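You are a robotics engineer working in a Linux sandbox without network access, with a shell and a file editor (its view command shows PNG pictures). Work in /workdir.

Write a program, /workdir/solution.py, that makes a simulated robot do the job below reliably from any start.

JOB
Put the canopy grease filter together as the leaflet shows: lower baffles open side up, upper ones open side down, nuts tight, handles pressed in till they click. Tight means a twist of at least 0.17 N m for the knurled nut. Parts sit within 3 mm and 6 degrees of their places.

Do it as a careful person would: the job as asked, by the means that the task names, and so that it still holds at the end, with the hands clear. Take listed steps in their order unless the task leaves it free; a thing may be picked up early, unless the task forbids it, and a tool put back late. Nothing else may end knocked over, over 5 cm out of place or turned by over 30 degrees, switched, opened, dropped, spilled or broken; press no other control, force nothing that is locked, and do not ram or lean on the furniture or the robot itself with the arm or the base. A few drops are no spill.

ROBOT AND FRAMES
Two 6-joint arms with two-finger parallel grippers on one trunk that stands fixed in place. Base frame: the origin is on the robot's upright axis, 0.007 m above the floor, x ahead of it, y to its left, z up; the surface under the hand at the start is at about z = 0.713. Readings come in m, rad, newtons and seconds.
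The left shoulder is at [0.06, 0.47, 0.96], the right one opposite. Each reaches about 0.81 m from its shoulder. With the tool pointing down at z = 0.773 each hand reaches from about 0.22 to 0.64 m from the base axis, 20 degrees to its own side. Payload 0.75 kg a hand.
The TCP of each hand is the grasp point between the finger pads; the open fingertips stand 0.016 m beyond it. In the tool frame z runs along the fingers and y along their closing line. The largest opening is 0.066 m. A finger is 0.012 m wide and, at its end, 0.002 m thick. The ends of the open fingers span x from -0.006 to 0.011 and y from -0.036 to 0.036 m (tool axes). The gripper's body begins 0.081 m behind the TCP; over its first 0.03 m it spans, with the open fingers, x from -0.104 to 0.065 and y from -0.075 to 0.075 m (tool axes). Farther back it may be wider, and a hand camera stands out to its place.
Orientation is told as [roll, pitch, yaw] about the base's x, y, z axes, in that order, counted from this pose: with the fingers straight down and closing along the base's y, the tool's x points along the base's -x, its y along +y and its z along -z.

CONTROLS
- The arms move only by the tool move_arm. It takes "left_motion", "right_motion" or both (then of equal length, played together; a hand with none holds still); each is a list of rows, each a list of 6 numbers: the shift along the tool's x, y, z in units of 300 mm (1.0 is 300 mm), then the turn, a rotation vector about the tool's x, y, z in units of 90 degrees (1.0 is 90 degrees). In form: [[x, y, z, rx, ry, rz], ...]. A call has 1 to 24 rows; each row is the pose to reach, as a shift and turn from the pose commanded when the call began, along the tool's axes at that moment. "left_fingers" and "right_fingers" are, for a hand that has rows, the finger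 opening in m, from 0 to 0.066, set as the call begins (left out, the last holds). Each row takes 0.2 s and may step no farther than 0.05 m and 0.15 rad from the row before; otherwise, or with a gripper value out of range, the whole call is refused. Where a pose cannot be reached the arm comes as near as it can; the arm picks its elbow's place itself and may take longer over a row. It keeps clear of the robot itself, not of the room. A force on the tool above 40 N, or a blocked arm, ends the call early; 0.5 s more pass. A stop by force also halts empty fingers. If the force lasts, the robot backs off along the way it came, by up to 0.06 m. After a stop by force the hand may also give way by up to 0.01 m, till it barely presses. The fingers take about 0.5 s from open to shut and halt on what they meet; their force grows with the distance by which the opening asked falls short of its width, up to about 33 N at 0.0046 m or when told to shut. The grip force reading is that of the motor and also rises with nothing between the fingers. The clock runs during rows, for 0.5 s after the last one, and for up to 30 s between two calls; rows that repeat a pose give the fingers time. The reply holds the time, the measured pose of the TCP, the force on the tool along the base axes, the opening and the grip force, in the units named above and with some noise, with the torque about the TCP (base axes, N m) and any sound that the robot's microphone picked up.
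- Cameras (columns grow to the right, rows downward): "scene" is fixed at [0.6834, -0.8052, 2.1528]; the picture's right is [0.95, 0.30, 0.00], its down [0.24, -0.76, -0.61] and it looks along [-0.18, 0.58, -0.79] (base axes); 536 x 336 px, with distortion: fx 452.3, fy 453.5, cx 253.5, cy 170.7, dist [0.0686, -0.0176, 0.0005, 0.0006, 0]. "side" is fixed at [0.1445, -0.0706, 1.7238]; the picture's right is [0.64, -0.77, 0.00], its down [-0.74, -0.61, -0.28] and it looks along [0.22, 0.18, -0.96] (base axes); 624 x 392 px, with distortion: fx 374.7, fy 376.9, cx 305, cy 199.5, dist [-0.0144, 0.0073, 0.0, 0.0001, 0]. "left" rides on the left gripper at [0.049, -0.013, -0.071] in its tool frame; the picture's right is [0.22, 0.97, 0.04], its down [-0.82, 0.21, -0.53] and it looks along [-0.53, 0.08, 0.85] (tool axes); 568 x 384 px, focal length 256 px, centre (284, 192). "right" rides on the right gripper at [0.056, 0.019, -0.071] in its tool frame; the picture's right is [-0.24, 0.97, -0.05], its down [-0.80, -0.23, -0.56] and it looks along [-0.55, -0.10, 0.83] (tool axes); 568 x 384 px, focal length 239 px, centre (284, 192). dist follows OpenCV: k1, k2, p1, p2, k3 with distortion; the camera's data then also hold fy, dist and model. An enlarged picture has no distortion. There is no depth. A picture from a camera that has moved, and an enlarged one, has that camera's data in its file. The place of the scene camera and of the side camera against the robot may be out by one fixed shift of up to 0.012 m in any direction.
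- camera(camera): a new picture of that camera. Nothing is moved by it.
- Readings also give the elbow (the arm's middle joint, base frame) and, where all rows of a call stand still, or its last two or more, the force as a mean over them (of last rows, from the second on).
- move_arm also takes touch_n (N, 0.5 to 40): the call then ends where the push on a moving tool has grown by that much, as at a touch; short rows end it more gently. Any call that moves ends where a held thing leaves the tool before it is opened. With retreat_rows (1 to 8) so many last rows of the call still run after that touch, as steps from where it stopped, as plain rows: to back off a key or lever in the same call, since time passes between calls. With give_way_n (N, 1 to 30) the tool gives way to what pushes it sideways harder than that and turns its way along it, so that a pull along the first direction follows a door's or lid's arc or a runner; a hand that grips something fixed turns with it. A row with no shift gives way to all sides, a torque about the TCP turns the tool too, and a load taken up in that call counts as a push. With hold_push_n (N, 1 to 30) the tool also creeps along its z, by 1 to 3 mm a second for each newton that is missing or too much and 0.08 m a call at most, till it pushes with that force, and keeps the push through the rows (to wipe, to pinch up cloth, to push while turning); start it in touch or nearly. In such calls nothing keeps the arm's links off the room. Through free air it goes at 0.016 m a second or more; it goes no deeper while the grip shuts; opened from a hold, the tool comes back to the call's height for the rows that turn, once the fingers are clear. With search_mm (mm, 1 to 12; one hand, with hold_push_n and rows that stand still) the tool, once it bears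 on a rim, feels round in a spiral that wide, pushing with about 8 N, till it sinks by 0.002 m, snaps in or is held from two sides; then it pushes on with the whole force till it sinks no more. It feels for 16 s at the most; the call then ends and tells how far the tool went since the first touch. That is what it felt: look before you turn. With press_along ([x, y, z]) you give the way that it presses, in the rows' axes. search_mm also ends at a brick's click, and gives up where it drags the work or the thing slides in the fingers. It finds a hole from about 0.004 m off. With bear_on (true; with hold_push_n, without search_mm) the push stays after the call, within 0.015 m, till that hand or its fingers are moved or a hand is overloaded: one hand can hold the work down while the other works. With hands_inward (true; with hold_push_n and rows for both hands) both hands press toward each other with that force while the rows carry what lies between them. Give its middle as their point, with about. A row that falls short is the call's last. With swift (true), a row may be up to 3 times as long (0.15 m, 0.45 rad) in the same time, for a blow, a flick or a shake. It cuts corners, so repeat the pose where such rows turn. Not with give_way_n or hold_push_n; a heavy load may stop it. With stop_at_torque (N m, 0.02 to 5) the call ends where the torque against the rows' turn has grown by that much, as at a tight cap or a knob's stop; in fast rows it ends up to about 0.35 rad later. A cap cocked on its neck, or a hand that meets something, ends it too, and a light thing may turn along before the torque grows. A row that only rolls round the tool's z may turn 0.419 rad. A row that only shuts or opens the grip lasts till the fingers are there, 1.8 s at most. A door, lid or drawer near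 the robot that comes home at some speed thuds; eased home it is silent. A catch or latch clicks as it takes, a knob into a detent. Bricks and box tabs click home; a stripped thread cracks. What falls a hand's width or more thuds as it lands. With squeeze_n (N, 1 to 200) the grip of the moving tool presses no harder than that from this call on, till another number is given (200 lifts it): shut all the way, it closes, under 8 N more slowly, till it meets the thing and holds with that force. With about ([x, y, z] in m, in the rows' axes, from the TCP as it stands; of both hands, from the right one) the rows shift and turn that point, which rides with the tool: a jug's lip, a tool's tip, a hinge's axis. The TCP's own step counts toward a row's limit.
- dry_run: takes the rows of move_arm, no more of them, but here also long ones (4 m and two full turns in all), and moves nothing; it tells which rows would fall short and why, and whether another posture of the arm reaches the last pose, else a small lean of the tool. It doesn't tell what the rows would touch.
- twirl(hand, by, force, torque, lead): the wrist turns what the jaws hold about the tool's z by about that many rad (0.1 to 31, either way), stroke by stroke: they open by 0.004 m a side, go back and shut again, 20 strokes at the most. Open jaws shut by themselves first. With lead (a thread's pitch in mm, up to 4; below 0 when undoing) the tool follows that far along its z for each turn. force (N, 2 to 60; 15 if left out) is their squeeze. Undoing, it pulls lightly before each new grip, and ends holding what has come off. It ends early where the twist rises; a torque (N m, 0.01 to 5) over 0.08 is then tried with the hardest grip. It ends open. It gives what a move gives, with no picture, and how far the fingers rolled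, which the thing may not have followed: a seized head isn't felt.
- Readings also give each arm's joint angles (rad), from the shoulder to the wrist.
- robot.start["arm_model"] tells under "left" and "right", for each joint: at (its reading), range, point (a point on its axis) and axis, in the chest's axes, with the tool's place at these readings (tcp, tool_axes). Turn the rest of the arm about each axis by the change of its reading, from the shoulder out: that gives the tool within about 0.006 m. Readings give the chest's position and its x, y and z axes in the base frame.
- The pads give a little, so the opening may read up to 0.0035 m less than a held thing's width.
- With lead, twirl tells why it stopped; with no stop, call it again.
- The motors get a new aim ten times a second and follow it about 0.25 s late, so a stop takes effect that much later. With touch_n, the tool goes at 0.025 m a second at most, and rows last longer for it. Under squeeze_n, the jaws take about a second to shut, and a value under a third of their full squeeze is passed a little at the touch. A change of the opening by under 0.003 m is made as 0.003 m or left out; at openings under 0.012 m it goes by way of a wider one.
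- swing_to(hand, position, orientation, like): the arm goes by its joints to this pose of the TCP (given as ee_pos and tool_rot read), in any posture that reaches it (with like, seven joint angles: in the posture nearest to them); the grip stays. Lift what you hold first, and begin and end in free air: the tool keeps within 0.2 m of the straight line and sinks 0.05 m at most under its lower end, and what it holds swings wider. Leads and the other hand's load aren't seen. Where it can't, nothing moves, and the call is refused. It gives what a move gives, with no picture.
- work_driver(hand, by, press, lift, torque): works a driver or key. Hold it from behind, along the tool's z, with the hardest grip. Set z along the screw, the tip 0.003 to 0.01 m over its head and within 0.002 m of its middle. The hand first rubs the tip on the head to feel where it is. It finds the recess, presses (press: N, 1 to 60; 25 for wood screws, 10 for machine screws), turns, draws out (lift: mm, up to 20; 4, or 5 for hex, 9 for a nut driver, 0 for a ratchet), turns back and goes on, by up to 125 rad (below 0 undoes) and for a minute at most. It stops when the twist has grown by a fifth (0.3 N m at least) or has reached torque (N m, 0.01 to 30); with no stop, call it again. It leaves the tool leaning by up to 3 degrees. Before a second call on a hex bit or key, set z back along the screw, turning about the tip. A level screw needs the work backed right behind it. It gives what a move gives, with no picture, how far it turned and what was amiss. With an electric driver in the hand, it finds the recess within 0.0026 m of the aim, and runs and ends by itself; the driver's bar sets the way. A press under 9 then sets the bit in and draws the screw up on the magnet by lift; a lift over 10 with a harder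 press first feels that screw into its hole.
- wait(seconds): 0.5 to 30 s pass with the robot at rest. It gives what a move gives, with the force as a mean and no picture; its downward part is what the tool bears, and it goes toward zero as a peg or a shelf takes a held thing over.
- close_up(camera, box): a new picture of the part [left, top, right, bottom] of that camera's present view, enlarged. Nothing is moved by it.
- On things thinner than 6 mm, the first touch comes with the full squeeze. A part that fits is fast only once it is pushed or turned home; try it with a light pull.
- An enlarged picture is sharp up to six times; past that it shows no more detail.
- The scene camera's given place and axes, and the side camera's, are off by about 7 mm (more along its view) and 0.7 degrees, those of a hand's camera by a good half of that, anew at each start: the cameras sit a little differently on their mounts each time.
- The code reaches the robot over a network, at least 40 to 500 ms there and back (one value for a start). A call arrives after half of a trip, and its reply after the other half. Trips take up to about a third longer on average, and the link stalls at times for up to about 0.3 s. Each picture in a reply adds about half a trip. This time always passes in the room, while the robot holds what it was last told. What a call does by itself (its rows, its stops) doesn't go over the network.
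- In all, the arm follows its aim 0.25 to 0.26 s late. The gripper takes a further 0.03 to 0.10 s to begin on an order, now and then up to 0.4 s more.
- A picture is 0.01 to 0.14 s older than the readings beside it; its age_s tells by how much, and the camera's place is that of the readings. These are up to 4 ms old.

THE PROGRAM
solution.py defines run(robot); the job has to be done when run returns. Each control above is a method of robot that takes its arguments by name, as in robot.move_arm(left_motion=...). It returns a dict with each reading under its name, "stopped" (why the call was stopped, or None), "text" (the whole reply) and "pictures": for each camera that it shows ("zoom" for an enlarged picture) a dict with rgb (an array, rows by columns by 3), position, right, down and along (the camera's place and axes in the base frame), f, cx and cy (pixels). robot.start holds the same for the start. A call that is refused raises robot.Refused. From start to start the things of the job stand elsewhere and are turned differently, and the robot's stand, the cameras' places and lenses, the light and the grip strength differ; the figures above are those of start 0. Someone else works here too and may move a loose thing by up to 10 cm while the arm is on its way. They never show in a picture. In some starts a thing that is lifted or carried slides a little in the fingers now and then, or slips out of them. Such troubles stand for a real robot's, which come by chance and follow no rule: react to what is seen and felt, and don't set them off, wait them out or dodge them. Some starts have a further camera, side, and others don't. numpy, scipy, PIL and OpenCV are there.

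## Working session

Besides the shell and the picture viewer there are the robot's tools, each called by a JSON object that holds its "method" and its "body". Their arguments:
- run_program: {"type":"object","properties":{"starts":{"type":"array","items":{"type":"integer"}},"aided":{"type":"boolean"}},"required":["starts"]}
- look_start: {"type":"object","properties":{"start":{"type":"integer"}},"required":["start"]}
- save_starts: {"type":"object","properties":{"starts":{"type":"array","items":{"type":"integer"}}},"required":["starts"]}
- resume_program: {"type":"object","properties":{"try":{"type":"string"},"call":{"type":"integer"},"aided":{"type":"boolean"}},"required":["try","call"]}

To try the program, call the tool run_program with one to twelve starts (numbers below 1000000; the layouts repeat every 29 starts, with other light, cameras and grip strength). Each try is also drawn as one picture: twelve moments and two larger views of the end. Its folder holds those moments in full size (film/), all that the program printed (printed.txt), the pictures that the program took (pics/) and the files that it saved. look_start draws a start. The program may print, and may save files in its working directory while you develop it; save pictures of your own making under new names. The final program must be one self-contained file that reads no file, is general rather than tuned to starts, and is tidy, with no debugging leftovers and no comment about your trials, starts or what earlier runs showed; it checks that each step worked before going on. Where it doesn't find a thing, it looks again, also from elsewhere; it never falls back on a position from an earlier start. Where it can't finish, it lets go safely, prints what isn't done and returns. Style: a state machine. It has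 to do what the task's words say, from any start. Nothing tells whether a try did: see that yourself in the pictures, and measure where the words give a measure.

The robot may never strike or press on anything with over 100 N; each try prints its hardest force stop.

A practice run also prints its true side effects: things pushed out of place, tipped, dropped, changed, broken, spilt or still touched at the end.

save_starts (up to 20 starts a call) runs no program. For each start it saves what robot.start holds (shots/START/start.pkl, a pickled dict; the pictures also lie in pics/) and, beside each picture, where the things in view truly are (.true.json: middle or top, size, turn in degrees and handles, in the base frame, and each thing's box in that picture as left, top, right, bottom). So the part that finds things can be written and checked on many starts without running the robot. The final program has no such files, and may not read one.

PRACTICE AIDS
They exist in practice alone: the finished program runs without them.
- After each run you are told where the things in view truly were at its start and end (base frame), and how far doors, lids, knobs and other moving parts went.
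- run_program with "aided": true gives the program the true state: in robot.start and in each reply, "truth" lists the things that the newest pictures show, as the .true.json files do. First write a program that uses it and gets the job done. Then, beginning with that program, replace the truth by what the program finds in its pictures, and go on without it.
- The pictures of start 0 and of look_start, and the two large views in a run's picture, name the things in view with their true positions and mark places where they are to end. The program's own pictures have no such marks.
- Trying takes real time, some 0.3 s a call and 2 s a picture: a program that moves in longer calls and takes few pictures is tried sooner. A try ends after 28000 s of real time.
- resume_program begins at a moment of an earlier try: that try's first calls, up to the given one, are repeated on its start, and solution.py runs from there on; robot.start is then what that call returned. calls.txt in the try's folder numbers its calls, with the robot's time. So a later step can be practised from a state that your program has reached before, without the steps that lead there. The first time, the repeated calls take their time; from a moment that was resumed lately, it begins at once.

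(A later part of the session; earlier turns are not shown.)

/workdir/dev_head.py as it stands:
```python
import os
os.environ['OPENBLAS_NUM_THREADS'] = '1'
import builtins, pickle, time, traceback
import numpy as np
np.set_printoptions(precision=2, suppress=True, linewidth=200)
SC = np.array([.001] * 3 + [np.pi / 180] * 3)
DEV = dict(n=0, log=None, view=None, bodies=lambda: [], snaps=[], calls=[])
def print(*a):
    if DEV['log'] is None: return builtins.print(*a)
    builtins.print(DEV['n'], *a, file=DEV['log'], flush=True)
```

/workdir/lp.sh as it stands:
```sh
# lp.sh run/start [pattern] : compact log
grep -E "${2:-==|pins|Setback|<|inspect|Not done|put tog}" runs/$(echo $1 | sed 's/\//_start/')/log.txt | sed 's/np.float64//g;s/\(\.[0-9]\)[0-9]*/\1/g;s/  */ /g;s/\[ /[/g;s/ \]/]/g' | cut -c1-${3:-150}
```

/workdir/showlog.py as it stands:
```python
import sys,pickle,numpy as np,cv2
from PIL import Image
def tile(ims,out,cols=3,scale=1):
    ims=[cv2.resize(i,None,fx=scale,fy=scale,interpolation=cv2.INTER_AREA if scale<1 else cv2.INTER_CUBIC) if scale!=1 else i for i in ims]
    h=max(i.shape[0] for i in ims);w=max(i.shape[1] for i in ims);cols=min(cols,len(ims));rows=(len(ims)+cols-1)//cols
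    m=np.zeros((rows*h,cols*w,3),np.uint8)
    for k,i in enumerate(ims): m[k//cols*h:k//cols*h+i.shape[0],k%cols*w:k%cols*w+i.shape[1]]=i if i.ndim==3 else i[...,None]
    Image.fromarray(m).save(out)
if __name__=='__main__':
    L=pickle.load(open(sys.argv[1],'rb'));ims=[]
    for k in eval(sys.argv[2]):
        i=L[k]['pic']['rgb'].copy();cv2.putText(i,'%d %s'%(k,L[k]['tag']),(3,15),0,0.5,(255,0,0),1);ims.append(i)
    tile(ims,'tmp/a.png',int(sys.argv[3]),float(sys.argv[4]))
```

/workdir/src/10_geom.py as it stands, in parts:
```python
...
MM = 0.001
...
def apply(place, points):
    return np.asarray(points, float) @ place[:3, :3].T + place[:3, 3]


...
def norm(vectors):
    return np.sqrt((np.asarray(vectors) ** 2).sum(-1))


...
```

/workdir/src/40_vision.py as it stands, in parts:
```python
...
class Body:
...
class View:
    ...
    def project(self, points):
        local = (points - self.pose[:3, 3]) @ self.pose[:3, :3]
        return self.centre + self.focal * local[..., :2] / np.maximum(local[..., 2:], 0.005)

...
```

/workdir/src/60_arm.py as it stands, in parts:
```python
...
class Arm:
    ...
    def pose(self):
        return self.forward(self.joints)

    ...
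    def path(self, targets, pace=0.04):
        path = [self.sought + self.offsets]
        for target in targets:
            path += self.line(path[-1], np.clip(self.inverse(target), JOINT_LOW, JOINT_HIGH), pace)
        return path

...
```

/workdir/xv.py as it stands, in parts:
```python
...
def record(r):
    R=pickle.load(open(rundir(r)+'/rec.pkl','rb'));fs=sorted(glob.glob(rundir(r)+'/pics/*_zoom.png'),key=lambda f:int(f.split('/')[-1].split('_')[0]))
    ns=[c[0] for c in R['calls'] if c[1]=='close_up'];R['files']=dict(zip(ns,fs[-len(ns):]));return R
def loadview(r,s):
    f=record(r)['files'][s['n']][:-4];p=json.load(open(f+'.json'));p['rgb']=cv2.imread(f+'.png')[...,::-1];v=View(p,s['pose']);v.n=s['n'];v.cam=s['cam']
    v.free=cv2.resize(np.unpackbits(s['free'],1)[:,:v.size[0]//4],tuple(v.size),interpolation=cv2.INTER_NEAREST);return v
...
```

```bash
cd /workdir && sh lp.sh 051/158 'strip|click' 150 | head -60; sh lp.sh 054/157 'strip' 150 | head -30;  sh lp.sh 056/26 'strip' 150 | head -30
```

```text
61 strip 0.8 0.8 | 0.3
406 == fetch clamp strips 2.3 left [0.5 0.5] [0. 0. 1.] [0. 0. -1.]
409 confirm strip 0.9 [-0.5 -0.6 -0.2 0. 0.1 -0.1]
413 take left strip room 12.8 (1, array([1.1, 0.1])) (0, array([2.5, 0.0])) w 17.1 2.6 [2.2 -0.1 -0.5 0.1 -0.2 0.0]
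416 Setback: the strip has slipped out of the fingers
430 found strip [579.9 514.0 2.5] 94 [0. -0. 1.]
430 strip 0.8 | 0.4
430 == fetch clamp strips 2.3 left [0.4 0.5] [0. 0. 1.] [0. 0. -1.]
432 confirm strip 0.9 [-0.4 -0.5 0.1 0.1 -0.1 -0.2]
436 take left strip room 15.8 (1, array([0.7, 0.5])) (0, array([1.8, 0.2])) w 17.1 2.0 [-0.2 -0.9 -0.0 0.1 -0.0 -0.1]
459 inspect strip 0.7 0 [0.6 0.5 -0.0 -0.0 0.5 0.0] -0.8
459 == fetch clamp strips 2.3 left [0.5 0.5] [0. 0. 1.] [0. 0. -1.]
461 confirm strip 0.9 [0.0 -0.5 0.3 0.0 0.0 0.0]
467 take left strip room 13.7 (3, array([1.7, 0.1])) (0, array([1.4, 0.1])) w 17.1 3.9 [-0.2 -0.6 0.0 -0.1 0.2 -0.0]
488 inspect strip 0.8 0 [-0.5 0.5 -0.0 -0.1 0.5 -0.0] 0.2
1050 Setback: the handle does not click
1125 Setback: the handle does not click
1191 Setback: the handle does not click
1284 Setback: the handle does not click
1362 Setback: the handle does not click
1448 Setback: the handle does not click
1547 Setback: the handle does not click
1695 Setback: the handle does not click
64 strip 0.8 0.8 | 0.3
459 == fetch clamp strips 2.3 left [0.5 0.4] [0. 0. 1.] [0. 0. -1.]
461 confirm strip 0.8 [-0.3 -0.0 -0.0 -0.0 -0.0 0.0]
467 take left strip room 15.8 (1, array([0.2, 1.1])) (0, array([0.1, 0.2])) w 17.2 3.9 [-0.1 0.1 -0.0 0.2 -0.0 -0.1]
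492 inspect strip 0.7 0 [0.9 -0.6 5.3 0.5 -0.6 5.3] -0.8
492 Setback: the strip does not lie in its seat
502 found strip [513.1 214.9 43.8] 86 [0. -0. 1.]
502 strip 0.8 | 0.4
502 == fetch clamp strips 3.6 left [0.5 0.2] [0. 0. 1.] [0. 0. -1.]
504 confirm strip 0.8 [-0.0 -0.2 0.4 -0.0 0.1 0.]
513 take left strip room 6.3 (3, array([1.7 , 0.0])) (1, array([1.1, 0.4])) w 17.2 8.2 [0.0 -0.4 0.2 -0.0 -0.0 0.0]
516 Setback: the strip has slipped out of the fingers
530 found strip [533.3 132.4 2.7] -94 [0. -0. 1.]
530 strip 0.7 | 0.6
530 == fetch clamp strips 2.7 left [0.6 0.5] [0. 0. 1.] [0. 0. -1.]
533 confirm strip 0.8 [-0.4 -0.0 0.1 -0.0 0.0 0.1]
542 take left strip room 15.8 (2, array([0.7, 2.2])) (2, array([2.2 , 0.9])) w 17.2 3.6 [0.5 0.7 0.7 0.2 -0.1 -0.0]
565 inspect strip 0.8 0 [0.1 0.6 0.1 0.5 0.6 0.1] -0.8
565 == drag strip [0.5 0.1] inf
587 == drag strip [0.5 0.1] inf
606 == drag strip [0.5 0.1] inf
630 == drag strip [0.5 0.1] inf
645 == drag strip [0.5 0.1] inf
645 Setback: no hand can get at the strip
645 == drag strip [0.5 0.1] 5.9
648 confirm strip 0.9 [-0.2 -0.5 -0.3 0.1 -0.0 0.0]
666 found strip [576.6 154.8 2.0] 84 [0. -0.1 0.9]
666 strip 0.8 | 0.3
666 == fetch clamp strips 2.9 left [0.5 0.1] [0. 0. 1.8] [-0.1 0. -0.9]
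668 confirm strip 0.8 [-0.7 0.0 -0.1 0.2 1.2 -0.0]
0 == fetch clamp strips 0.4 left [0.3 0.1] [0. 0. 1.] [0. 0. -1.]
3 confirm strip 0.8 [-0.5 -0.0 -0.5 0.3 0.7 -0.0]
7 take left strip room 5.7 (0, array([1.2, 0.4])) (1, array([0.9, 0.1])) w 17.3 9.2 [0.6 -0.1 -0.2 -0.1 -0.1 0.0]
40 inspect strip 0.8 0 [0.2 0.1 0.1 0.4 0.1 0.1] 0.4
40 == fetch clamp strips 1.0 left [0.3 0.1] [0. 0. 1.] [0. 0. -1.]
43 confirm strip 0.8 [-0.2 -0.4 -0.3 0.2 0.7 0.0]
49 take left strip room 1.7 (3, array([0.9, 0.2])) (0, array([0.4, 0.4])) w 17.3 4.6 [-0.4 0.2 0.3 0.2 -0.1 -0.3]
81 inspect strip 0.8 0 [0.4 0.2 0.2 0.3 0.2 0.1] 0.4
81 == fetch clamp strips 1.0 left [0.3 0.1] [0. 0. 1.] [0. 0. -1.]
83 confirm strip 0.8 [0.8 -0.7 -0.1 -0.0 -0.2 -0.0]
87 take left strip room 1.1 (1, array([0.4, 0.2])) (0, array([0.5, 0.])) w 17.3 9.2 [-0.5 0.0 -0.0 0.1 -0.3 0.1]
127 inspect strip 0.8 0 [0.4 -0.0 0.1 0.4 -0.0 0.1] -0.1
127 == fetch clamp strips 1.0 left [0.3 0.1] [0. 0. 1.] [0. 0. -1.]
129 confirm strip 0.8 [0.8 -0.8 0. 0.0 -0.2 -0.0]
133 take left strip room 1.1 (1, array([0.4, 0.1])) (0, array([0.1, 0.9])) w 17.3 5.9 [-0.1 0.0 -1.0 -0.0 -0.0 -0.1]
157 inspect strip 0.8 0 [-0.3 0.3 -0.0 0.4 0.3 -0.0] -0.9
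157 == fetch clamp strips 1.1 left [0.3 0.1] [0. 0. 1.] [0. 0. -1.]
159 confirm strip 0.8 [0.0 0.2 -0.2 0.2 0.5 -0.2]
166 take left strip room 1.7 (4, array([0.6, 0.5])) (0, array([0.4, 0.2])) w 17.3 3.1 [-0.3 0.5 -0.8 0.0 0.0 -0.3]
198 inspect strip 0.8 0 [0.6 0.1 0.1 0.3 0.1 0.1] -0.0
198 == fetch clamp strips 1.0 left [0.3 0.1] [0. 0. 1.] [0. 0. -1.]
200 confirm strip 0.8 [0.4 -0.9 0.0 0.0 -0.3 -0.1]
205 take left strip room 1.2 (1, array([0.7, 0.0])) (1, array([0.4, 0.3])) w 17.3 9.0 [0.1 -0.1 -0.5 -0.3 0.2 -0.0]
233 inspect strip 0.8 0 [0.6 0.9 -0.0 0.4 0.9 0.0] -0.2
233 == fetch clamp strips 1.1 left [0.3 0.1] [0. 0. 1.] [0. 0. -1.]
235 confirm strip 0.8 [0.2 0.2 0.0 -0. -0.2 0.0]
239 take left strip room 1.2 (0, array([0.4, 2.4])) (1, array([0.4, 0.6])) w 17.3 11.7 [-0.3 -0.2 0.5 0.0 -0.1 0.0]
279 inspect strip 0.8 0 [0.3 0.8 0.0 0.5 0.8 -0.0] 0.7
279 == fetch clamp strips 1.0 left [0.3 0.1] [0. 0. 1.] [0. 0. -1.]
282 confirm strip 0.8 [-0.6 -0.2 -0.1 0.2 0.4 0.0]
```

```bash
cd /workdir && cat sv.py | head -30; python sv.py 2 1.6 051/158:409-409 051/158:432-432 051/158:461-461 051/158:415-415; sh lp.sh 051/158 'pins' 100 | head -12
```

```text
from xv import *
# sv.py cols scale run:n,n,.. run:a-b[:tag] ... [x]
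ims=[]
for a in sys.argv[3:]:
  if a=='x': continue
  r,ns,*tag=a.split(':');r=r.replace('/','_start')
  for s in record(r)['snaps']:
    if any((int(n.split('-')[0])<=s['n']<=int(n.split('-')[-1])) for n in ns.split(',')) and (not tag or s['tag'] in tag[0].split(',')): ims.append(draw(loadview(r,s),[Body(*b) for b in s['bodies']] if 'x' not in sys.argv else [],f"{r[4:]} {s['n']} {s['tag']}"))
tile(ims[:24],'tmp/a.png',int(sys.argv[1]),float(sys.argv[2]))
939 pins [0.6 0.6 0.6] [-0.0 -0.2 0.9 0.0 0.5 -0.3] [2.2 -0.9 5.0 2.2 -1.2 4.6]
945 pins [0.7 0.7] [-0.0 0.1 0.1 0.3 -0.3 0.2] [0.3 0.5 -1.2 0.3 0.9 -0.8]
951 pins [0.6 0.6] [-0. -0.0 0.1 0.0 -0.2 0.0] [0.8 -1.9 -0.0 0.8 -1.9 0.3]
957 pins [0.6 0.6 0.6] [0.4 -0.3 -1.1 -1.2 -1.6 -0.4] [0.6 0.6 -5.8 0.6 -0.2 -3.5]
980 pins [0.7 0.7] [0.1 0.0 -0.9 -0.6 -0.2 0.2] [-0.8 0.5 10.3 -0.8 0.2 10.3]
986 pins [0.7 0.7] [-0.0 0.0 0.6 0.3 0.1 0.0] [-0.8 -0.6 -3.0 -0.8 -0.6 -3.7]
998 pins [0.7 0.7] [0.0 -0.0 -0.3 -0.5 -0.4 0.2] [1.0 0.8 14.0 1.0 1.0 14.7]
1004 pins [0.7 0.7] [0. 0.2 0.4 1.0 0.2 -0.2] [-1.0 -0.7 -4.1 -1.0 -0.8 -4.7]
1014 pins [0.8] [0.1 -0.0 -0.5 -0.3 -0.4 -0.0] [0.2 -1.2 11.6 0.1 -1. 12.2]
1020 pins [0.7 0.7] [0.0 0.1 0.9 0.8 -0.1 0.2] [-1.1 -1.0 -0.9 -1.1 -0.8 -1.1]
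1026 pins [0.7 0.7] [-0.1 0.0 -0.1 0.0 0.1 0.1] [1.8 1.1 0.1 1.8 1.1 0.2]
1032 pins [0.7] [0.2 0.2 -0.3 0.3 -0.4 0.0] [-0.9 -0.7 -3.9 -0.9 -0.8 -3.7]
```

View /workdir/tmp/a.png

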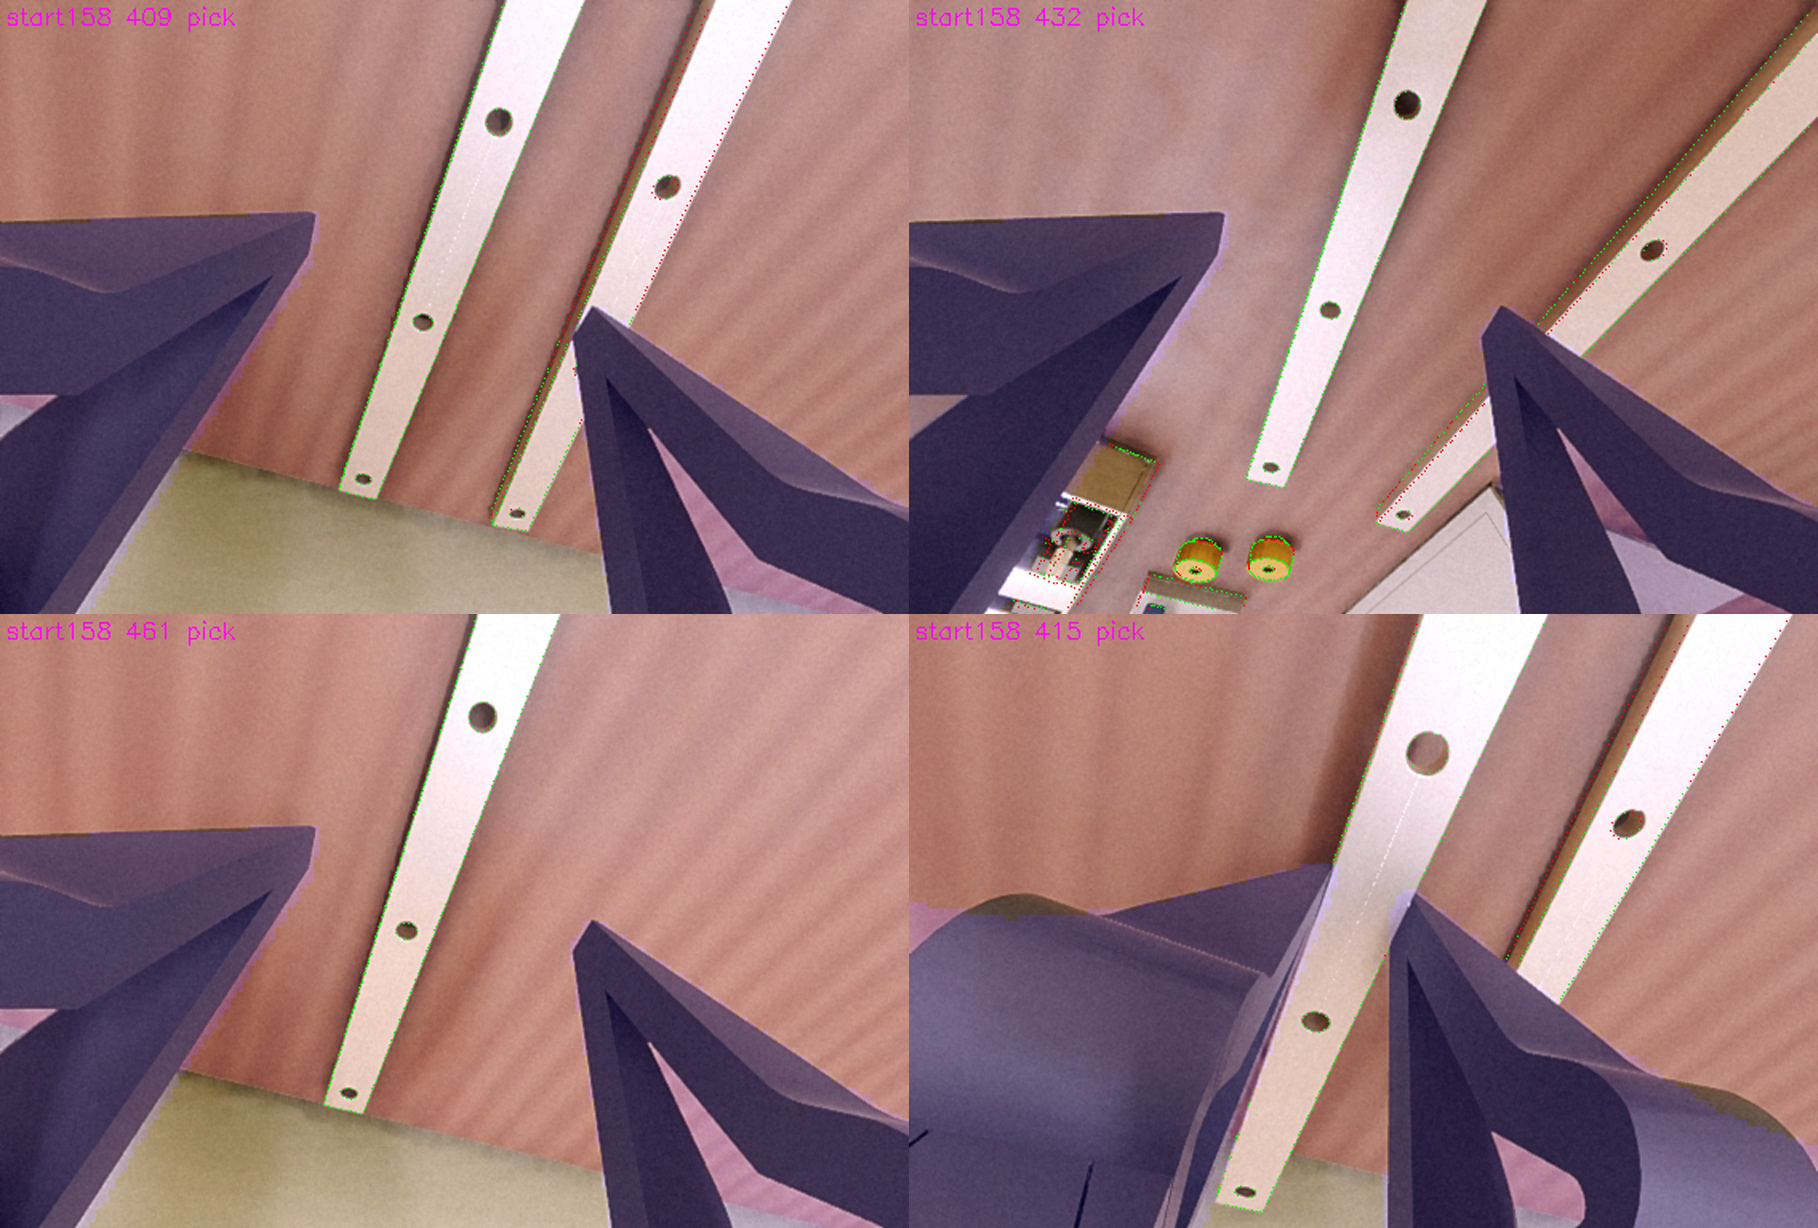

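```bash
cd /workdir && cat > /tmp/z.py <<'E'
import sys; sys.path.insert(0,'.')
from xv import *
ims=[]
r='051_start158'
for s in record(r)['snaps']:
    if s['n'] in (409,415,432,438,461,469):
        v=loadview(r,s)
        b=min((Body(*b) for b in s['bodies'] if b[0]=='strip'),key=lambda b:norm(b.middle-v.pose[:3,3]))
        ps=sorted([apply(b.pose,np.array([x,0,8])*MM) for x in (-35,35)],key=lambda p:norm(p-v.pose[:3,3]))
        for p in ps:
            x,y=v.project(p[None])[0].round().astype(int)
            im=cv2.resize(np.pad(v.rgb,((30,30),(30,30),(0,0)))[y+8:y+52,x+8:x+52],None,fx=7,fy=7,interpolation=cv2.INTER_CUBIC)
            cv2.putText(im,str(s['n']),(3,15),0,0.5,(255,0,255),1);ims.append(im)
cv2.imwrite('tmp/a.png',np.vstack([np.hstack(ims[k:k+4]) for k in range(0,len(ims)//4*4,4)])[...,::-1])
E
python /tmp/z.py
```

```text
(no output)
```

View /workdir/tmp/a.png

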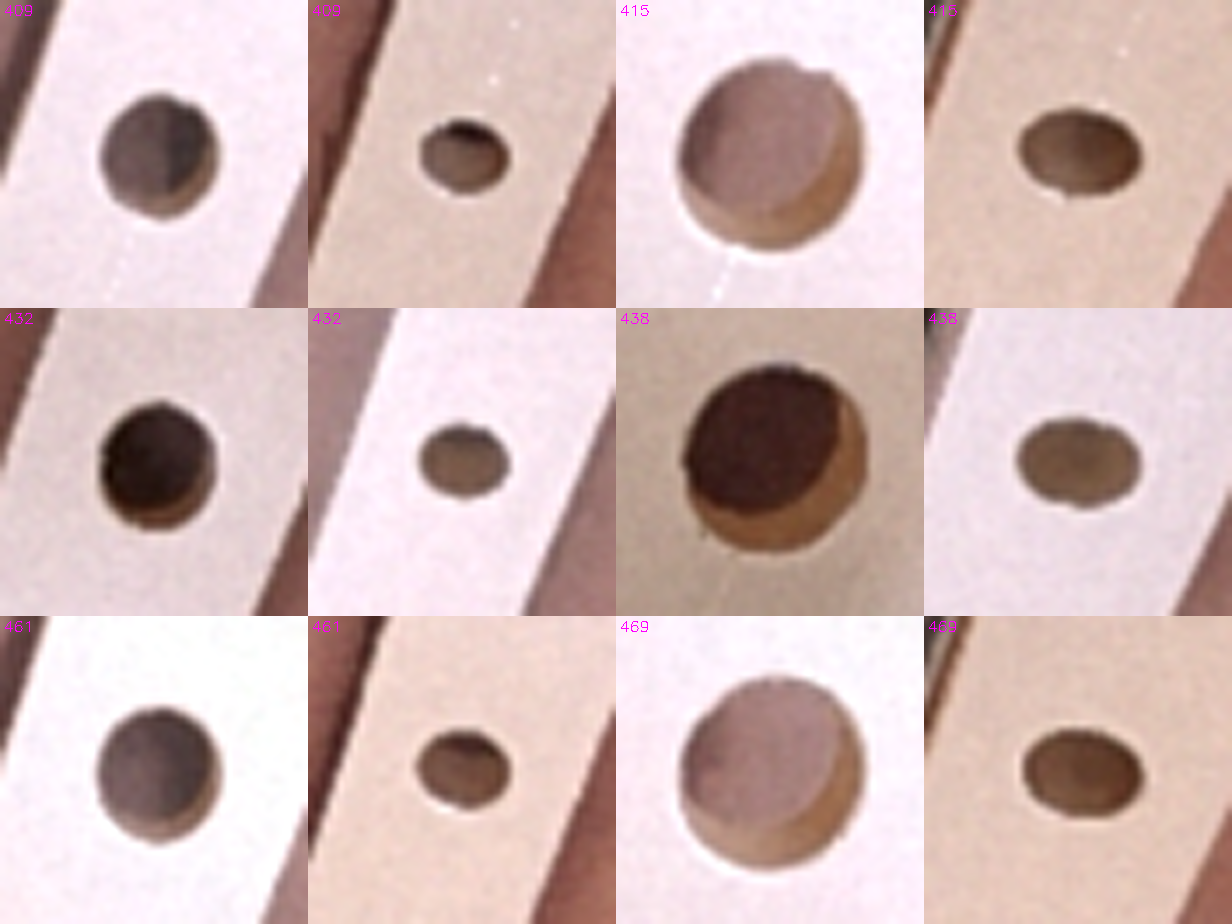

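```bash
cd /workdir && cat src/70_survey.py src/75_plan.py
```

```text
# ---------------------------------------------------------------------------
# Looking round with the hand cameras.
# ---------------------------------------------------------------------------

def grid(low, high, level, spacing):
    x, y = np.meshgrid(*[np.arange(a + spacing / 2, b, spacing) for a, b in zip(low, high)])
    return np.c_[x.ravel(), y.ravel(), np.full(x.size, level)]


class Surveyor:
    def __init__(self, robot):
        self.robot = robot
        self.left, self.right = self.arms = Arm(robot, "left"), Arm(robot, "right")
        self.table = Table(Body("frame", pose([0.4, 0.1, ROUGH_LEVEL])))
        self.views, self.misses, self.changes = [], [], []
        DEV['bodies'] = lambda: self.table.bodies  #dev

    def other(self, arm):
        return self.right if arm is self.left else self.left

    def park(self, arm):
        place = pose(arm.shoulder + [0.26, 0, 0.04], DOWN)
        if norm(step_between(arm.pose, place)[:3]) > 0.03:
            arm.move(*self.route(arm, place))

    def watch(self, arm, points):
        """A picture of these points from afar, taken by a hand that stays where it is parked."""
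        middle = points.mean(0)
        facing = rot_z(np.angle((middle - arm.pose[:3, 3]) @ [1, 1j, 0]))
        lean, roll = np.array(list(itertools.product(np.arange(0, 1, 0.1), np.arange(-0.6, 0.7, 0.2)))).T
        places = np.r_[[arm.pose], pose(arm.pose[:3, 3], facing @ rot_y(-lean) @ rot_z(roll) @ DOWN)]
        pixels = arm.lens.project(apply(arm.told_mount, carried(np.linalg.inv(places @ arm.mount), points)))
        worth = 10 * arm.lens.shows(pixels, 20).mean(1) - np.abs(arm.inverse(places) - arm.joints).max(1)
        best = np.where(arm.leeway(places) > 0.05, worth, -np.inf).argmax()
        if best or arm.opening < WIDE_OPEN - 2 * MM:
            arm.move(places[best], rest=2, fingers=WIDE_OPEN)
        return arm.look(middle, np.clip((arm.lens.size / np.ptp(pixels[best], axis=0)).min(), 1, 6))

    def route(self, arm, place):
        """Poses that lead up, over everything and down to this one, with the load kept low."""
        table, load = self.table, [arm.load, *arm.load.riders] if arm.load else []
        skin = np.concatenate([[TIP], *(apply(inv(arm.pose), part.skin) for part in load)])
        highest = max(body.corners[:, 2].max() for body in table.bodies if body not in load)
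        options = []
        for attempt in range(-3 if load else 0, 40):
            height = highest + 15 * MM + 11 * MM * min(attempt, 0)
            start, end = (raised(p, max(0, height - apply(p, skin)[:, 2].min())) for p in (arm.pose, place))
            middle = arm.forward(np.array(arm.path([start, end])[len(arm.path([start])):]))
            detour = RANDOM.normal(size=3) * (0.02 + 0.002 * attempt)
            via = [shifted(middle[len(middle) * k // 3], [*detour[:2], abs(detour[2]) / 2]) for k in (1, 2) if attempt > 0]
            if load and arm.load.kind == "nut" and table.fitted and attempt <= 0:
                corners = table.way_round(start[:3, 3], end[:3, 3])
                via = [pose([*corner[:2], start[2, 3]], middle[len(middle) * (k + 1) // (len(corners) + 1), :3, :3])
                       for k, corner in enumerate(corners)]
            places = arm.forward(np.array(arm.path([start, *via, end], 0.015)[len(arm.path([start], 0.015)) - 1:]))
            points = carried(places, skin)
            room = np.minimum(table.distance(points, load), points[..., 2] - table.level).min(1)
            room = np.minimum(room, table.clearance(places, arm.opening, load))
            options.append((room.min(), [start, *via, end, place]))
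            if room.min() > (13 * MM if attempt < 0 else min(10 * MM, room[0] - MM, room[-1] - MM)):
                return options[-1][1]
        print('route', round(max(o[0] for o in options) / MM), room[[0, -1]] / MM)  #dev
        return max(options, key=lambda option: option[0])[1]

    def look_at(self, points, weights=1.0, arms=None, roll=None, lean=None, heights=(0.11, 0.22), earlier=()):
        """Takes a picture from the safe pose that shows the points best, and otherwise than the earlier views."""
        options, count = [], 900
        for arm in arms or self.arms:
            places = np.tile(np.eye(4), (count, 1, 1))
            spots = RANDOM.choice(points, count, p=None if np.isscalar(weights) else weights / weights.sum())
            places[:, :3, 3] = spots + RANDOM.uniform(-0.17, 0.17, (count, 3))
            places[:, 2, 3] = self.table.level + RANDOM.uniform(*heights, count)
            rolls = RANDOM.uniform(-2.8, 2.8, count) if roll is None else RANDOM.normal(roll, 0.15, count)
            scatter = RANDOM.normal(size=(count, 3)) * [0.22, 0.22, 0]
            outward = np.angle((places[:, :3, 3] - arm.shoulder) @ [1, 1j, 0])
            places[:, :3, :3] = (Rotation.from_rotvec(np.outer(outward, UP))
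                                 * Rotation.from_rotvec(scatter + (0 if lean is None else lean))
                                 * Rotation.from_rotvec(np.outer(rolls, UP))).as_matrix() @ DOWN
            safe = arm.leeway(places) > 0.1
            safe[safe] = self.table.room(carried(places[safe], HULL + WIDE_OPEN * HULL_OPENING)).min(1) > 0.03
            safe[safe] = self.table.clearance(places[safe], WIDE_OPEN) > 0.015
            if not safe.any():
                continue
            places, cameras = places[safe], places[safe] @ arm.mount
            seen = arm.lens.shows(arm.lens.project(apply(arm.told_mount, carried(np.linalg.inv(cameras), points))), 10)
            worth = (seen * weights * sharpness(cameras[:, None], arm.lens.focal, points)).sum(1)
            worth *= 1 - 0.05 * np.abs(arm.inverse(places) - arm.joints).max(1) - 0.6 * (lean is not None) * norm(scatter[safe])
            for view in earlier:
                worth *= 1 - 0.4 * np.exp(-(norm(cameras[:, :3, 3] - view.pose[:3, 3]) / 0.1) ** 2)
            options.append((worth.max(), arm, places[worth.argmax()]))
        if not options:
            raise Trouble("no hand can see that place")
        _, arm, place = max(options, key=lambda option: option[0])
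        self.travel(arm, place, fingers=WIDE_OPEN)
        return arm.look()

    def travel(self, arm, place, **options):
        self.park(self.other(arm))
        arm.move(*self.route(arm, place), rest=1, **options)
        arm.settle(place, (15, 15), tries=2)

    def find_frame(self):
        """Finds the frame roughly, in the scene camera's picture or else in a hand camera's."""
        for arm in self.arms[::-1]:
            self.park(arm)
        frame, scene = self.table.frame, View(self.robot.start["pictures"]["scene"])
        for attempt in range(10):
            spot = frame.pose[:3, 3] + RANDOM.normal(size=3) * [0.03, 0.1, 0] * (attempt > 0)
            if attempt % 3:
                view = self.look_at(grid(spot[:2] - 0.15, spot[:2] + 0.15, ROUGH_LEVEL, 0.06), heights=(0.18, 0.26))
            else:
                zoom = norm(spot - scene.pose[:3, 3]) / scene.focal / (1.7 * MM)
                view = close_up(self.robot, "scene", scene.size, scene.project(spot), max(zoom, 1))
            for _, place in Evidence([view], WORK_LOW, WORK_HIGH, ROUGH_LEVEL).matches(Body("frame", pose(ROUGH_LEVEL * UP)), 4):
                body = Body("frame", place)
                share, count = locate([view], [body], Unknown(body, spread(12, [2, 2, 3])))
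                print("frame", attempt, round(share, 2), count)  #dev
                if share > 0.52 and count > 200:
                    frame.pose = pose(view.on_level(view.project(body.pose[:3, 3]), ROUGH_LEVEL),
                                      rot_z(wrap(heading(body.pose), np.pi)))
                    return
        raise Trouble("the frame is not in sight")

    def calibrate(self):
        """Finds each camera's mount and each arm's joint offsets from views of the frame."""
        frame, views = self.table.frame, []
        calibration = Calibration(self.arms, frame)
        rim = np.array([(x, y, 20) for x in (-90, 90) for y in (-130, -45, 45, 130)]) * MM
        postures = [(0, 0, 0), (-1, 0.3, -0.1), (-1.8, -0.2, -0.3), (-0.4, -0.3, -0.4), (0.8, 0.3, -0.3), (1.8, -0.2, 0)]
        for arm in self.arms:
            mounted, good = False, 0
            for roll, *lean in postures * 3:
                view = self.look_at(apply(frame.pose, rim), arms=[arm], roll=roll, lean=np.r_[lean, 0], heights=(0.11, 0.17))
                if not mounted:
                    mounted = arm.find_mount()
                    view.free = arm.unmasked(view, arm.opening)
                if mounted and calibration.take_in(view):
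                    views.append(view)
                    good += 1
                    if good == len(postures):
                        break
            if good < 4:
                raise Trouble(f"the {arm.name} hand's camera could not be calibrated")
        calibration = Calibration(self.arms, frame)
        for view in views:
            calibration.take_in(view)
        for view in views:
            view.pose = view.arm.forward(view.readings + view.arm.offsets) @ view.arm.mount
        self.table.level, self.views = frame.pose[2, 3], views
        print('offsets', self.left.offsets / DEG, self.right.offsets / DEG, frame.pose[:3, 3] / MM)  #dev

    def sweep(self, views, points, arms, most, times=1):
        """Adds views till the points have been seen well, or no more of them can be."""
        for _ in range(most):
            cover = coverage(views, points)
            if (cover < times).mean() < 0.03:
                break
            views.append(self.look_at(points, np.exp(-1.5 * cover), arms, earlier=views))

    def check_faces(self, views):
        """Makes sure which way up the loose baffles lie, from more views if that doesn't tally with the leaflet."""
        table = self.table
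        for enough in (1, 2, 3, 0):
            unsure = [baffle for baffle in table.of_kind("baffle") if table.check_face(views, baffle) < enough]
            if sum(body.kind == "baffle" and body.upright for body in table.bodies) == len(STEPS[0].seats):
                return
            views += [self.look_at(baffle.core, earlier=views) for baffle in unsure]

    def survey(self):
        """Looks over the table till the whole kit is found."""
        table = self.table
        points = grid(WORK_LOW + 0.04, WORK_HIGH - [0.08, 0.04], table.level, 0.035)
        self.sweep(self.views, points[points[:, 1] < 0], [self.right], 7)
        self.sweep(self.views, points[points[:, 1] > 0], [self.left], 7)
        for attempt in range(6):
            table.find(self.views, WORK_LOW, WORK_HIGH, anyhow=attempt > 2)
            if not any(map(table.missing, KIT)):
                break
            self.sweep(self.views, points[table.room(points) > 0], self.arms, 4, 2 + attempt)
        table.find_bounds(self.views)
        self.check_faces(self.views)


# ---------------------------------------------------------------------------
# Choosing grasps. A grasp is the pose of the tool in the axes of the part.
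# ---------------------------------------------------------------------------

# For each kind, in mm: where along it the fingertips may go, and how far below its top.
GRIPS = {"baffle": ((0, -10, 10, -22, 22), (10, 5)), "comb": ((0,), (10, 6)), "strip": ((0, -10, 10, -20, 20), (7,)),
         "nut": ((0,), (10.5,)), "handle": ((0, -10, 10, -18, 18), (10,)), "block": ((0, -15, 15), (8,))}
PITCHES = (0, -10, 10, -20, 20, -28, 28, -35, 35, -41, 41, -45, 45, -48)
ROLLS = (0, -8, 8, -15, 15, -21, 21)

# For the post of a lying handle: the hand's lean, and the fingertips' height over its middle and place along it.
POST_GRIPS = ((-40, 0.3, 11.7), (-28, 0.3, 10.4), (-14, -1.5, 9), (0, -3.5, 7.5), (15, -1.4, 6),
              (30, 0.8, 4), (33, 1, 3.3), (36, 1.2, 2.7), (39, 1.5, 2))


def face_up(part):
    """The axis of a part that is nearest to upright."""
    return np.round(levelled(part.pose[:3, :3])[2])


def width_in(part, grasp):
    """How far apart the fingers stay in this grasp."""
    if part.kind == "handle":
        return 11.4 * MM
    return (part.shape.high - part.shape.low)[np.abs(grasp[:3, 1]).argmax()]


def grasps_for(part):
    """Grasps from above across the part's width, and what each costs."""
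    offsets, depths = GRIPS[part.kind]
    up = face_up(part)
    disc, rim = part.kind == "nut" and up[2] != 0, part.kind == "nut" and up[2] == 0
    yaws = np.arange(0, 360, 15 if disc else 90 if rim else 180)
    offset, depth, *angles = np.array(list(itertools.product(offsets, depths, yaws, PITCHES, ROLLS))).T
    yaw, pitch, roll = np.array(angles) * DEG
    cost = (offset / 15) ** 2 + 0.1 * (max(depths) - depth) + 2 * pitch ** 2 + 40 * roll ** 2
    along = np.eye(3)[2 if up[0] else 0]
    axes = np.c_[along, cross(up, along), up]
    low, high = part.shape.bulk[0]
    length, width, height = np.abs((high - low) @ axes) / MM
    slant, skew = np.abs(np.sin([pitch, roll]))
    depth = np.minimum(depth + 6 * rim + width / 2 * skew, height - 1 - 5 * slant - (width / 2 + 2) * skew)
    tips = np.c_[offset, 0 * offset, height / 2 - depth] * MM
    grasps = pose((low + high) / 2, axes) @ pose(tips, rot_z(yaw) @ rot_x(roll) @ rot_y(pitch) @ DOWN)
    grasps = grasps @ pose(np.where((disc & (pitch == 0))[:, None], -TIP * UP, -TIP))
    holds = (depth + 4 * slant - width / 2 * skew > 1.9) & (np.abs(offset) <= np.maximum(length / 2 - 20 - 16 * slant, 0))
    if part.kind == "handle" and up[1] != 0:
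        more = post_grasps(up)
        return np.r_[grasps[holds], more], np.r_[cost[holds], np.ones(len(more))]
    return grasps[holds], cost[holds]


def post_grasps(up):
    """Grasps on the posts of a lying handle; with those that lean over its bar, the hand can stand it up."""
    grasps = []
    for side, (lean, height, offset) in itertools.product(SIDES, POST_GRIPS):
        along = -np.cos(lean * DEG) * up - np.sin(lean * DEG) * UP
        ahead = np.sin(lean * DEG) * up - np.cos(lean * DEG) * UP
        tip = (np.array([side * PIN_X, 0, offset]) + height * up) * MM
        grasps.append(pose(tip, np.c_[ahead, cross(along, ahead), along]) @ pose(-TIP))
    return np.array(grasps)


def can_press(grasp):
    """Whether a handle is held near enough to its middle to be pressed in."""
    return abs(apply(grasp, TIP)[0]) < 15 * MM


def bearings_for(part, count=1500):
    """Poses of the shut hand that bear on a part with the lowest end of the fingertips, and what each costs."""
    lean = RANDOM.uniform(0, 0.85, count)
    rotations = turn(rot_z(RANDOM.uniform(-np.pi, np.pi, count))[:, 0] * lean[:, None]) @ rot_z(RANDOM.uniform(-np.pi, np.pi, count)) @ DOWN
    lowest = TIP + np.outer(np.clip(-30 * rotations[:, 2, 0], -5, 5), [MM, 0, 0])
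    offset = RANDOM.choice(GRIPS[part.kind][0], count)
    trough = part.kind == "baffle" and part.upright
    spots = apply(part.pose, part.shape.bulk[0].mean(0) + np.outer(offset, [MM, 0, 0]))
    spots[:, 2] = part.pose[2, 3] + MM if trough else part.top_near(part.middle)
    places = pose(spots, rotations) @ pose(-lowest)
    _, aside, height = np.moveaxis(carried(inv(part.pose) @ places, HULL), -1, 0)
    fits = ~(trough & (np.abs(aside) > 13 * MM) & (height < 15 * MM)).any(1)
    return places[fits], (0.3 * (offset / 15) ** 2 + 2 * lean ** 2)[fits]


def tilts(part, grasps, up):
    """For each grasp, the direction of the part to have upright when it is let go, so that it ends a quarter turn
    nearer to lying with this direction up: toppled sideways or stood on end. Zero where the grasp allows neither."""
    now, size = face_up(part), part.shape.high - part.shape.low
    ahead = unit(cross(grasps[:, :3, 1], now))
    ahead *= np.where((ahead * grasps[:, :3, 2]).sum(1) > 0, -1, 1)[:, None]
    aside = cross(ahead, now)
    aside *= np.where(aside @ up < 0, -1, 1)[:, None]
    topples = (np.abs(aside) @ size < np.abs(now) @ size + 8 * MM) & ((aside - now) @ up > 0.9)
    stands = ~topples & ((ahead - now) @ up > 0.9) & (part.kind in ("nut", "baffle"))
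    tilt = unit(topples[:, None] * (now + aside) + stands[:, None] * (ahead + 0.2 * (part.kind == "nut") * now))
    hand = (carried(grasps, HULL[HULL_OPENING[:, 1] == 0]) * tilt[:, None]).sum(2).min(1)
    return tilt * (hand > (part.shape.start @ tilt.T).min(0) + 8 * MM)[:, None]


def centred(grasps):
    """Whether a nut lies square on the tool's axis in each of these grasps."""
    return (grasps[:, 2, 2] < -np.cos(5 * DEG)) & (norm(carried(grasps, [TIP * UP])[:, 0, :2]) < 2.5 * MM)


def turned_seats(kind, seats):
    """Each seat in all the turns in which the part fits it."""
    turns = pose(rotation=rot_z(np.arange(0, 360, 45 if kind == "nut" else 180) * DEG))
    return np.concatenate([seat @ turns for seat in seats])


def perches(step, seat):
    """The ways in which a part may lie over its seat: in it, with an end on the frame's wall, or held up by its guides."""
    length = 2 * SHAPES[step.kind].high[0]
    if step.kind == "baffle":
        rise = WALL * MM - apply(seat, SHAPES["baffle"].corners)[:, 2].min()
        ways = [(0, 0, 0)] + [(side * shift * MM, *(0, rise)[::side]) for side in SIDES for shift in range(2, 22, 3)]
    elif step.kind == "nut":
        ways = [(0, height, height) for height in np.linspace(0, step.entry, 4)]
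    else:
        heights = np.linspace(0, step.entry, int(step.entry / (6 * MM)) + 2)
        ways = [(0, *ends) for ends in itertools.product(heights, heights)]
    return [stepped(seat, np.r_[shift * seat[:3, 0] + (a + b) / 2 * UP, cross(seat[:3, 0], UP) * (b - a) / (length - abs(shift))])
            for shift, a, b in ways]


class Planner(Surveyor):
    def effort(self, arm, places, part, least=3 * MM, ignore=(), play=0.02, opening=None):
        """What it costs to have the hand on a part at each of these poses; infinite where it can't be.
        The least room that the hand is given shrinks as tries fail."""
        leeway = arm.leeway(places.reshape(-1, 4, 4)).reshape(places.shape[:-2])
        cost = np.where(leeway > play, np.maximum(0, 1 - leeway / 0.25) + np.maximum(0, 1 - leeway / 0.05), np.inf)
        if least is not None and np.isfinite(cost).any():
            if opening is None:
                opening = arm.opening if arm.load else max(width_in(part, grasp) for grasp in grasps_for(part)[0][::20])
            room = self.table.clearance(places[np.isfinite(cost)], opening, [*self.with_riders(part), *ignore])
            cost[np.isfinite(cost)] += np.where(room > least - 0.8 * MM * min(len(self.misses), 4), 3 * np.maximum(0, 1 - room / (11 * MM)), np.inf)
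        return cost

    def qualms(self, places):
        """What it costs to try again what has lately gone wrong."""
        marks = [TIP, (0, 0.03, -0.03), (0, -0.03, -0.03)]
        return sum(3 * np.exp(-(norm(carried(places, marks) - apply(miss, marks)).max(-1) / 0.02) ** 2) for miss in self.misses)

    def with_riders(self, part):
        """The part, and for the block the handles that stand in it."""
        return [part] + [handle for handle in self.table.of_kind("handle") if part.kind == "block"
                         and handle.upright and part.distance(handle.core).max() < 25 * MM]

    def piled_on(self, part):
        """The loose parts that lie on this one or bridge it."""
        def is_over(other):
            under = min(part.distance(other.core - drop * MM * UP).min() for drop in range(8, 33, 6))
            return under < min(MM, part.distance(other.core + 8 * MM * UP).min() - 4 * MM)

        return [other for other in self.table.parts if other not in self.with_riders(part)
                and (other.kind == "handle" or not self.table.lies_flat(other)) and is_over(other)]

    def most_room(self, part, table, ignore=()):
        """The room that a hand has in the roomiest grasp within reach."""
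        grasps = grasps_for(part)[0]
        places = (part.pose @ grasps)[np.any([arm.leeway(part.pose @ grasps) > 0.02 for arm in self.arms], 0)]
        return table.clearance(places, width_in(part, grasps[0]), ignore).max(initial=-1)

    def cramped(self, part):
        """Whether the hands will have little room at this part once the frame is filled."""
        table = copy.copy(self.table)
        table.parts, table.fitted = [], {Body(step.kind, table.frame.pose @ seat): seat for step in STEPS for seat in step.seats}
        return self.most_room(part, table) < 11 * MM

    def obstacles(self, part):
        """The loose parts whose removal gives the hands more room at this one, the most helpful first."""
        def room_without(other):
            return self.most_room(part, self.table, self.with_riders(part) + self.with_riders(other))

        riders = [rider for other in self.table.parts for rider in self.with_riders(other)[1:]]
        gains = {other: room_without(other) - room_without(part) + 0.1 * (30 * MM - other.distance(part.skin).min()).clip(0)
                 for other in self.table.parts if other is not part and other not in riders}
        return sorted((other for other in gains if gains[other] > MM), key=gains.get, reverse=True)

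    def best_drag(self, part):
        """The cost and the arm to drag a part to where a hand can take it: the tool's pose on it, and the shift."""
        table, group = self.table, self.with_riders(part)
        grasps, cost = grasps_for(part)
        places, points = part.pose @ grasps, np.r_[part.skin, part.core]
        shifts = grid((-0.085, -0.085), (0.085, 0.085), 0, 0.01)
        for share in (1, 0.75, 0.5, 0.25):
            room = table.distance(points + share * shifts[:, None], group).min(1)
            shifts = shifts[room > min(table.distance(points, group).min() - MM, 2 * MM)]
        shifts = shifts[[table.inside(part.middle + shift) > min(table.inside(part.middle), 0.02) for shift in shifts]]
        shifts = shifts[norm(shifts) > 15 * MM]
        bearing, bearing_cost = bearings_for(part)
        plain = np.argsort(cost + RANDOM.random(len(cost)))[:150]
        after = np.min([self.effort(arm, pose(shifts)[:, None] @ places[plain], part) + cost[plain] for arm in self.arms], (0, 2))
        options = [(np.inf, None, None, None)]
        for arm in self.arms:
            start = self.effort(arm, bearing, part, opening=0) + bearing_cost + self.qualms(bearing)
            best = np.argsort(start)[:20]
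            total = self.effort(arm, pose(shifts)[:, None] @ bearing[best], part, opening=0) + start[best]
            total += (after + 25 * norm(shifts))[:, None]
            if len(shifts):
                shift, k = np.unravel_index(total.argmin(), total.shape)
                options.append((total.min(), arm, bearing[best[k]], shifts[shift]))
        return min(options, key=lambda option: option[0])

    def can_turn(self, arm, seats):
        """Whether the hand can turn right round on nuts at each of these poses."""
        tools = pose(seats[:, None, :3, 3] + 19 * MM * UP, rot_z(np.arange(12) * np.pi / 6) @ DOWN)
        able = arm.leeway(tools.reshape(-1, 4, 4)).reshape(-1, 12).max(1) > 0.12
        able[able] = self.table.room(carried(tools[able], HULL + 0.035 * HULL_OPENING)).min((1, 2)) > 8 * MM
        return able

    def goal_efforts(self, arm, part, grasps, goals, **options):
        """For each goal and each grasp, what it costs to have the part there; only the handiest goals are tried."""
        places = goals[:, None] @ grasps
        handiest = np.argsort(self.effort(arm, places, part, None), 0, "stable")[:max(2, 400 // len(grasps))]
        handiest = handiest, np.arange(len(grasps))
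        cost = np.full(places.shape[:2], np.inf)
        cost[handiest] = self.effort(arm, places[handiest], part, **options)
        return cost

    def seat_efforts(self, arm, part, grasps, seats):
        """The same for seats in the frame."""
        seats = self.table.frame.pose @ seats
        if part.kind == "nut":
            return np.where(self.can_turn(arm, seats)[:, None] & centred(grasps), 0, np.inf)
        return self.goal_efforts(arm, part, grasps, seats, least=MM, play=0.02 if part.kind == "baffle" else 0.05,
                                 ignore=[body for body in self.table.fitted if body.kind == "strip"])

    def aside_efforts(self, arm, part, grasps):
        """For each grasp, what it costs to put the part aside."""
        spots, _ = self.table.free_spots(part, face_up(part))
        return np.min([self.goal_efforts(arm, part, grasps, some).min(0, initial=np.inf) for some in np.array_split(spots[:60], 4)], 0)

    def best_grasp(self, part, onward=None):
        """The cost, arm and grasp to take a part with; onward tells what it costs to go on with each grasp.
        A change of grip is always a way to go on, but a dearer one each time that the arm has tried it."""
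        grasps, cost = grasps_for(part)
        options = []
        for arm in self.arms:
            total = cost + self.effort(arm, part.pose @ grasps, part) + self.qualms(part.pose @ grasps)
            usable = np.isfinite(total)
            if onward and usable.any():
                total[usable] += np.minimum(onward(arm, part, grasps[usable]) + cost[usable], 7 + 1.5 * self.changes.count(arm))
            options.append((total.min(), arm, grasps[total.argmin()]))
        return min(options, key=lambda option: option[0])

    def best_spot(self, arm, onward=None, up=None):
        """Where to put the load down: close by, and so that a hand can take it there and go on with it."""
        part = arm.load
        if up is None:
            by_a_post = part.kind == "handle" and abs(arm.grasp[0, 1]) > 0.7
            up = np.array([0, -np.sign(arm.grasp[1, 2]), 0]) if by_a_post else face_up(part)
        may_topple = np.abs(up).max() < 0.99 or part.kind == "handle" and up[2] != 0
        spots, room = self.table.free_spots(part, up)
        cost = self.effort(arm, spots @ arm.grasp, part, None) if len(spots) else np.zeros(0)
        if not np.isfinite(cost).any():
            raise Trouble(f"there is no room to put the {part.kind} down")
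        spots, room = spots[np.isfinite(cost)][:600], room[np.isfinite(cost)][:600]
        cost = self.effort(arm, spots @ arm.grasp, part) + 3 * norm(spots[:, :3, 3] - part.pose[:3, 3])
        cost += np.maximum(0, (50 if may_topple else 18) * MM - room) / (9 * MM) + 0.1 * np.abs(arm.inverse(spots @ arm.grasp) - arm.joints).max(1)
        if onward:
            grasps, grasp_cost = grasps_for(part)
            options = []
            for taker in self.arms:
                total = 2 * grasp_cost + onward(taker, part, grasps)
                best = np.argsort(total + 0.05 * RANDOM.random(len(total)))[:12]
                places = spots[:, None] @ grasps[best]
                pick = (self.effort(taker, places, part, None) + total[best]).argmin(1)
                options.append(self.effort(taker, places[np.arange(len(spots)), pick], part) + total[best][pick])
            farthest = np.max([norm(spots[:, :3, 3] - taker.shoulder) for taker in self.arms], 0)
            cost += np.minimum(np.min(options, 0), 14 + 30 * (farthest - farthest.min()))
        if not np.isfinite(cost.min()):
            raise Trouble(f"there is no room to put the {part.kind} down")
        print('spot', len(spots), round(cost.min(), 2), spots[cost.argmin(), :2, 3])  #dev
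        return spots[cost.argmin()]

    def best_pull(self, seats):
        """The arm, grasp on an upper baffle and shift that bring these studs in reach, and what is in the way."""
        table = self.table
        baffle = min((b for b in table.fitted if not b.upright), key=lambda b: norm(b.middle - table.frame.middle))
        grasps, cost = grasps_for(baffle)
        grasps, cost = grasps[cost < 0.6], cost[cost < 0.6]
        shifts = grid((-0.2, -0.25), (0.1, 0.25), 0, 0.01)
        for seat in table.frame.pose @ seats:
            shifts = shifts[np.any([self.can_turn(arm, pose(seat[:3, 3] + shifts + 0.015 * unit(seat[:3, 3] - arm.shoulder)))
                                    for arm in self.arms], 0)]
        shifts = shifts[table.room(table.frame.corners + shifts[:, None]).min(1) > 0.02]
        if not len(shifts):
            raise Trouble("the studs can't be brought in reach")
        swept = np.linspace(0.1, 1, 10)[:, None, None] * shifts[:, None, None]
        struck = np.array([table.beside_frame(part.skin - swept).min((1, 2)) < np.minimum(8 * MM, table.beside_frame(part.skin).min())
                           for part in table.parts])
        total = np.array([self.effort(arm, pose(shifts)[:, None] @ baffle.pose @ grasps, baffle, None)
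                          + self.effort(arm, baffle.pose @ grasps, baffle) + cost for arm in self.arms])
        total += (20 * norm(shifts) + 2 * struck.sum(0))[:, None]
        if not np.isfinite(total.min()):
            raise Trouble("no hand can pull the frame")
        arm, shift, grasp = np.unravel_index(total.argmin(), total.shape)
        return self.arms[arm], baffle, grasps[grasp], shifts[shift], list(itertools.compress(table.parts, struck[:, shift]))
```

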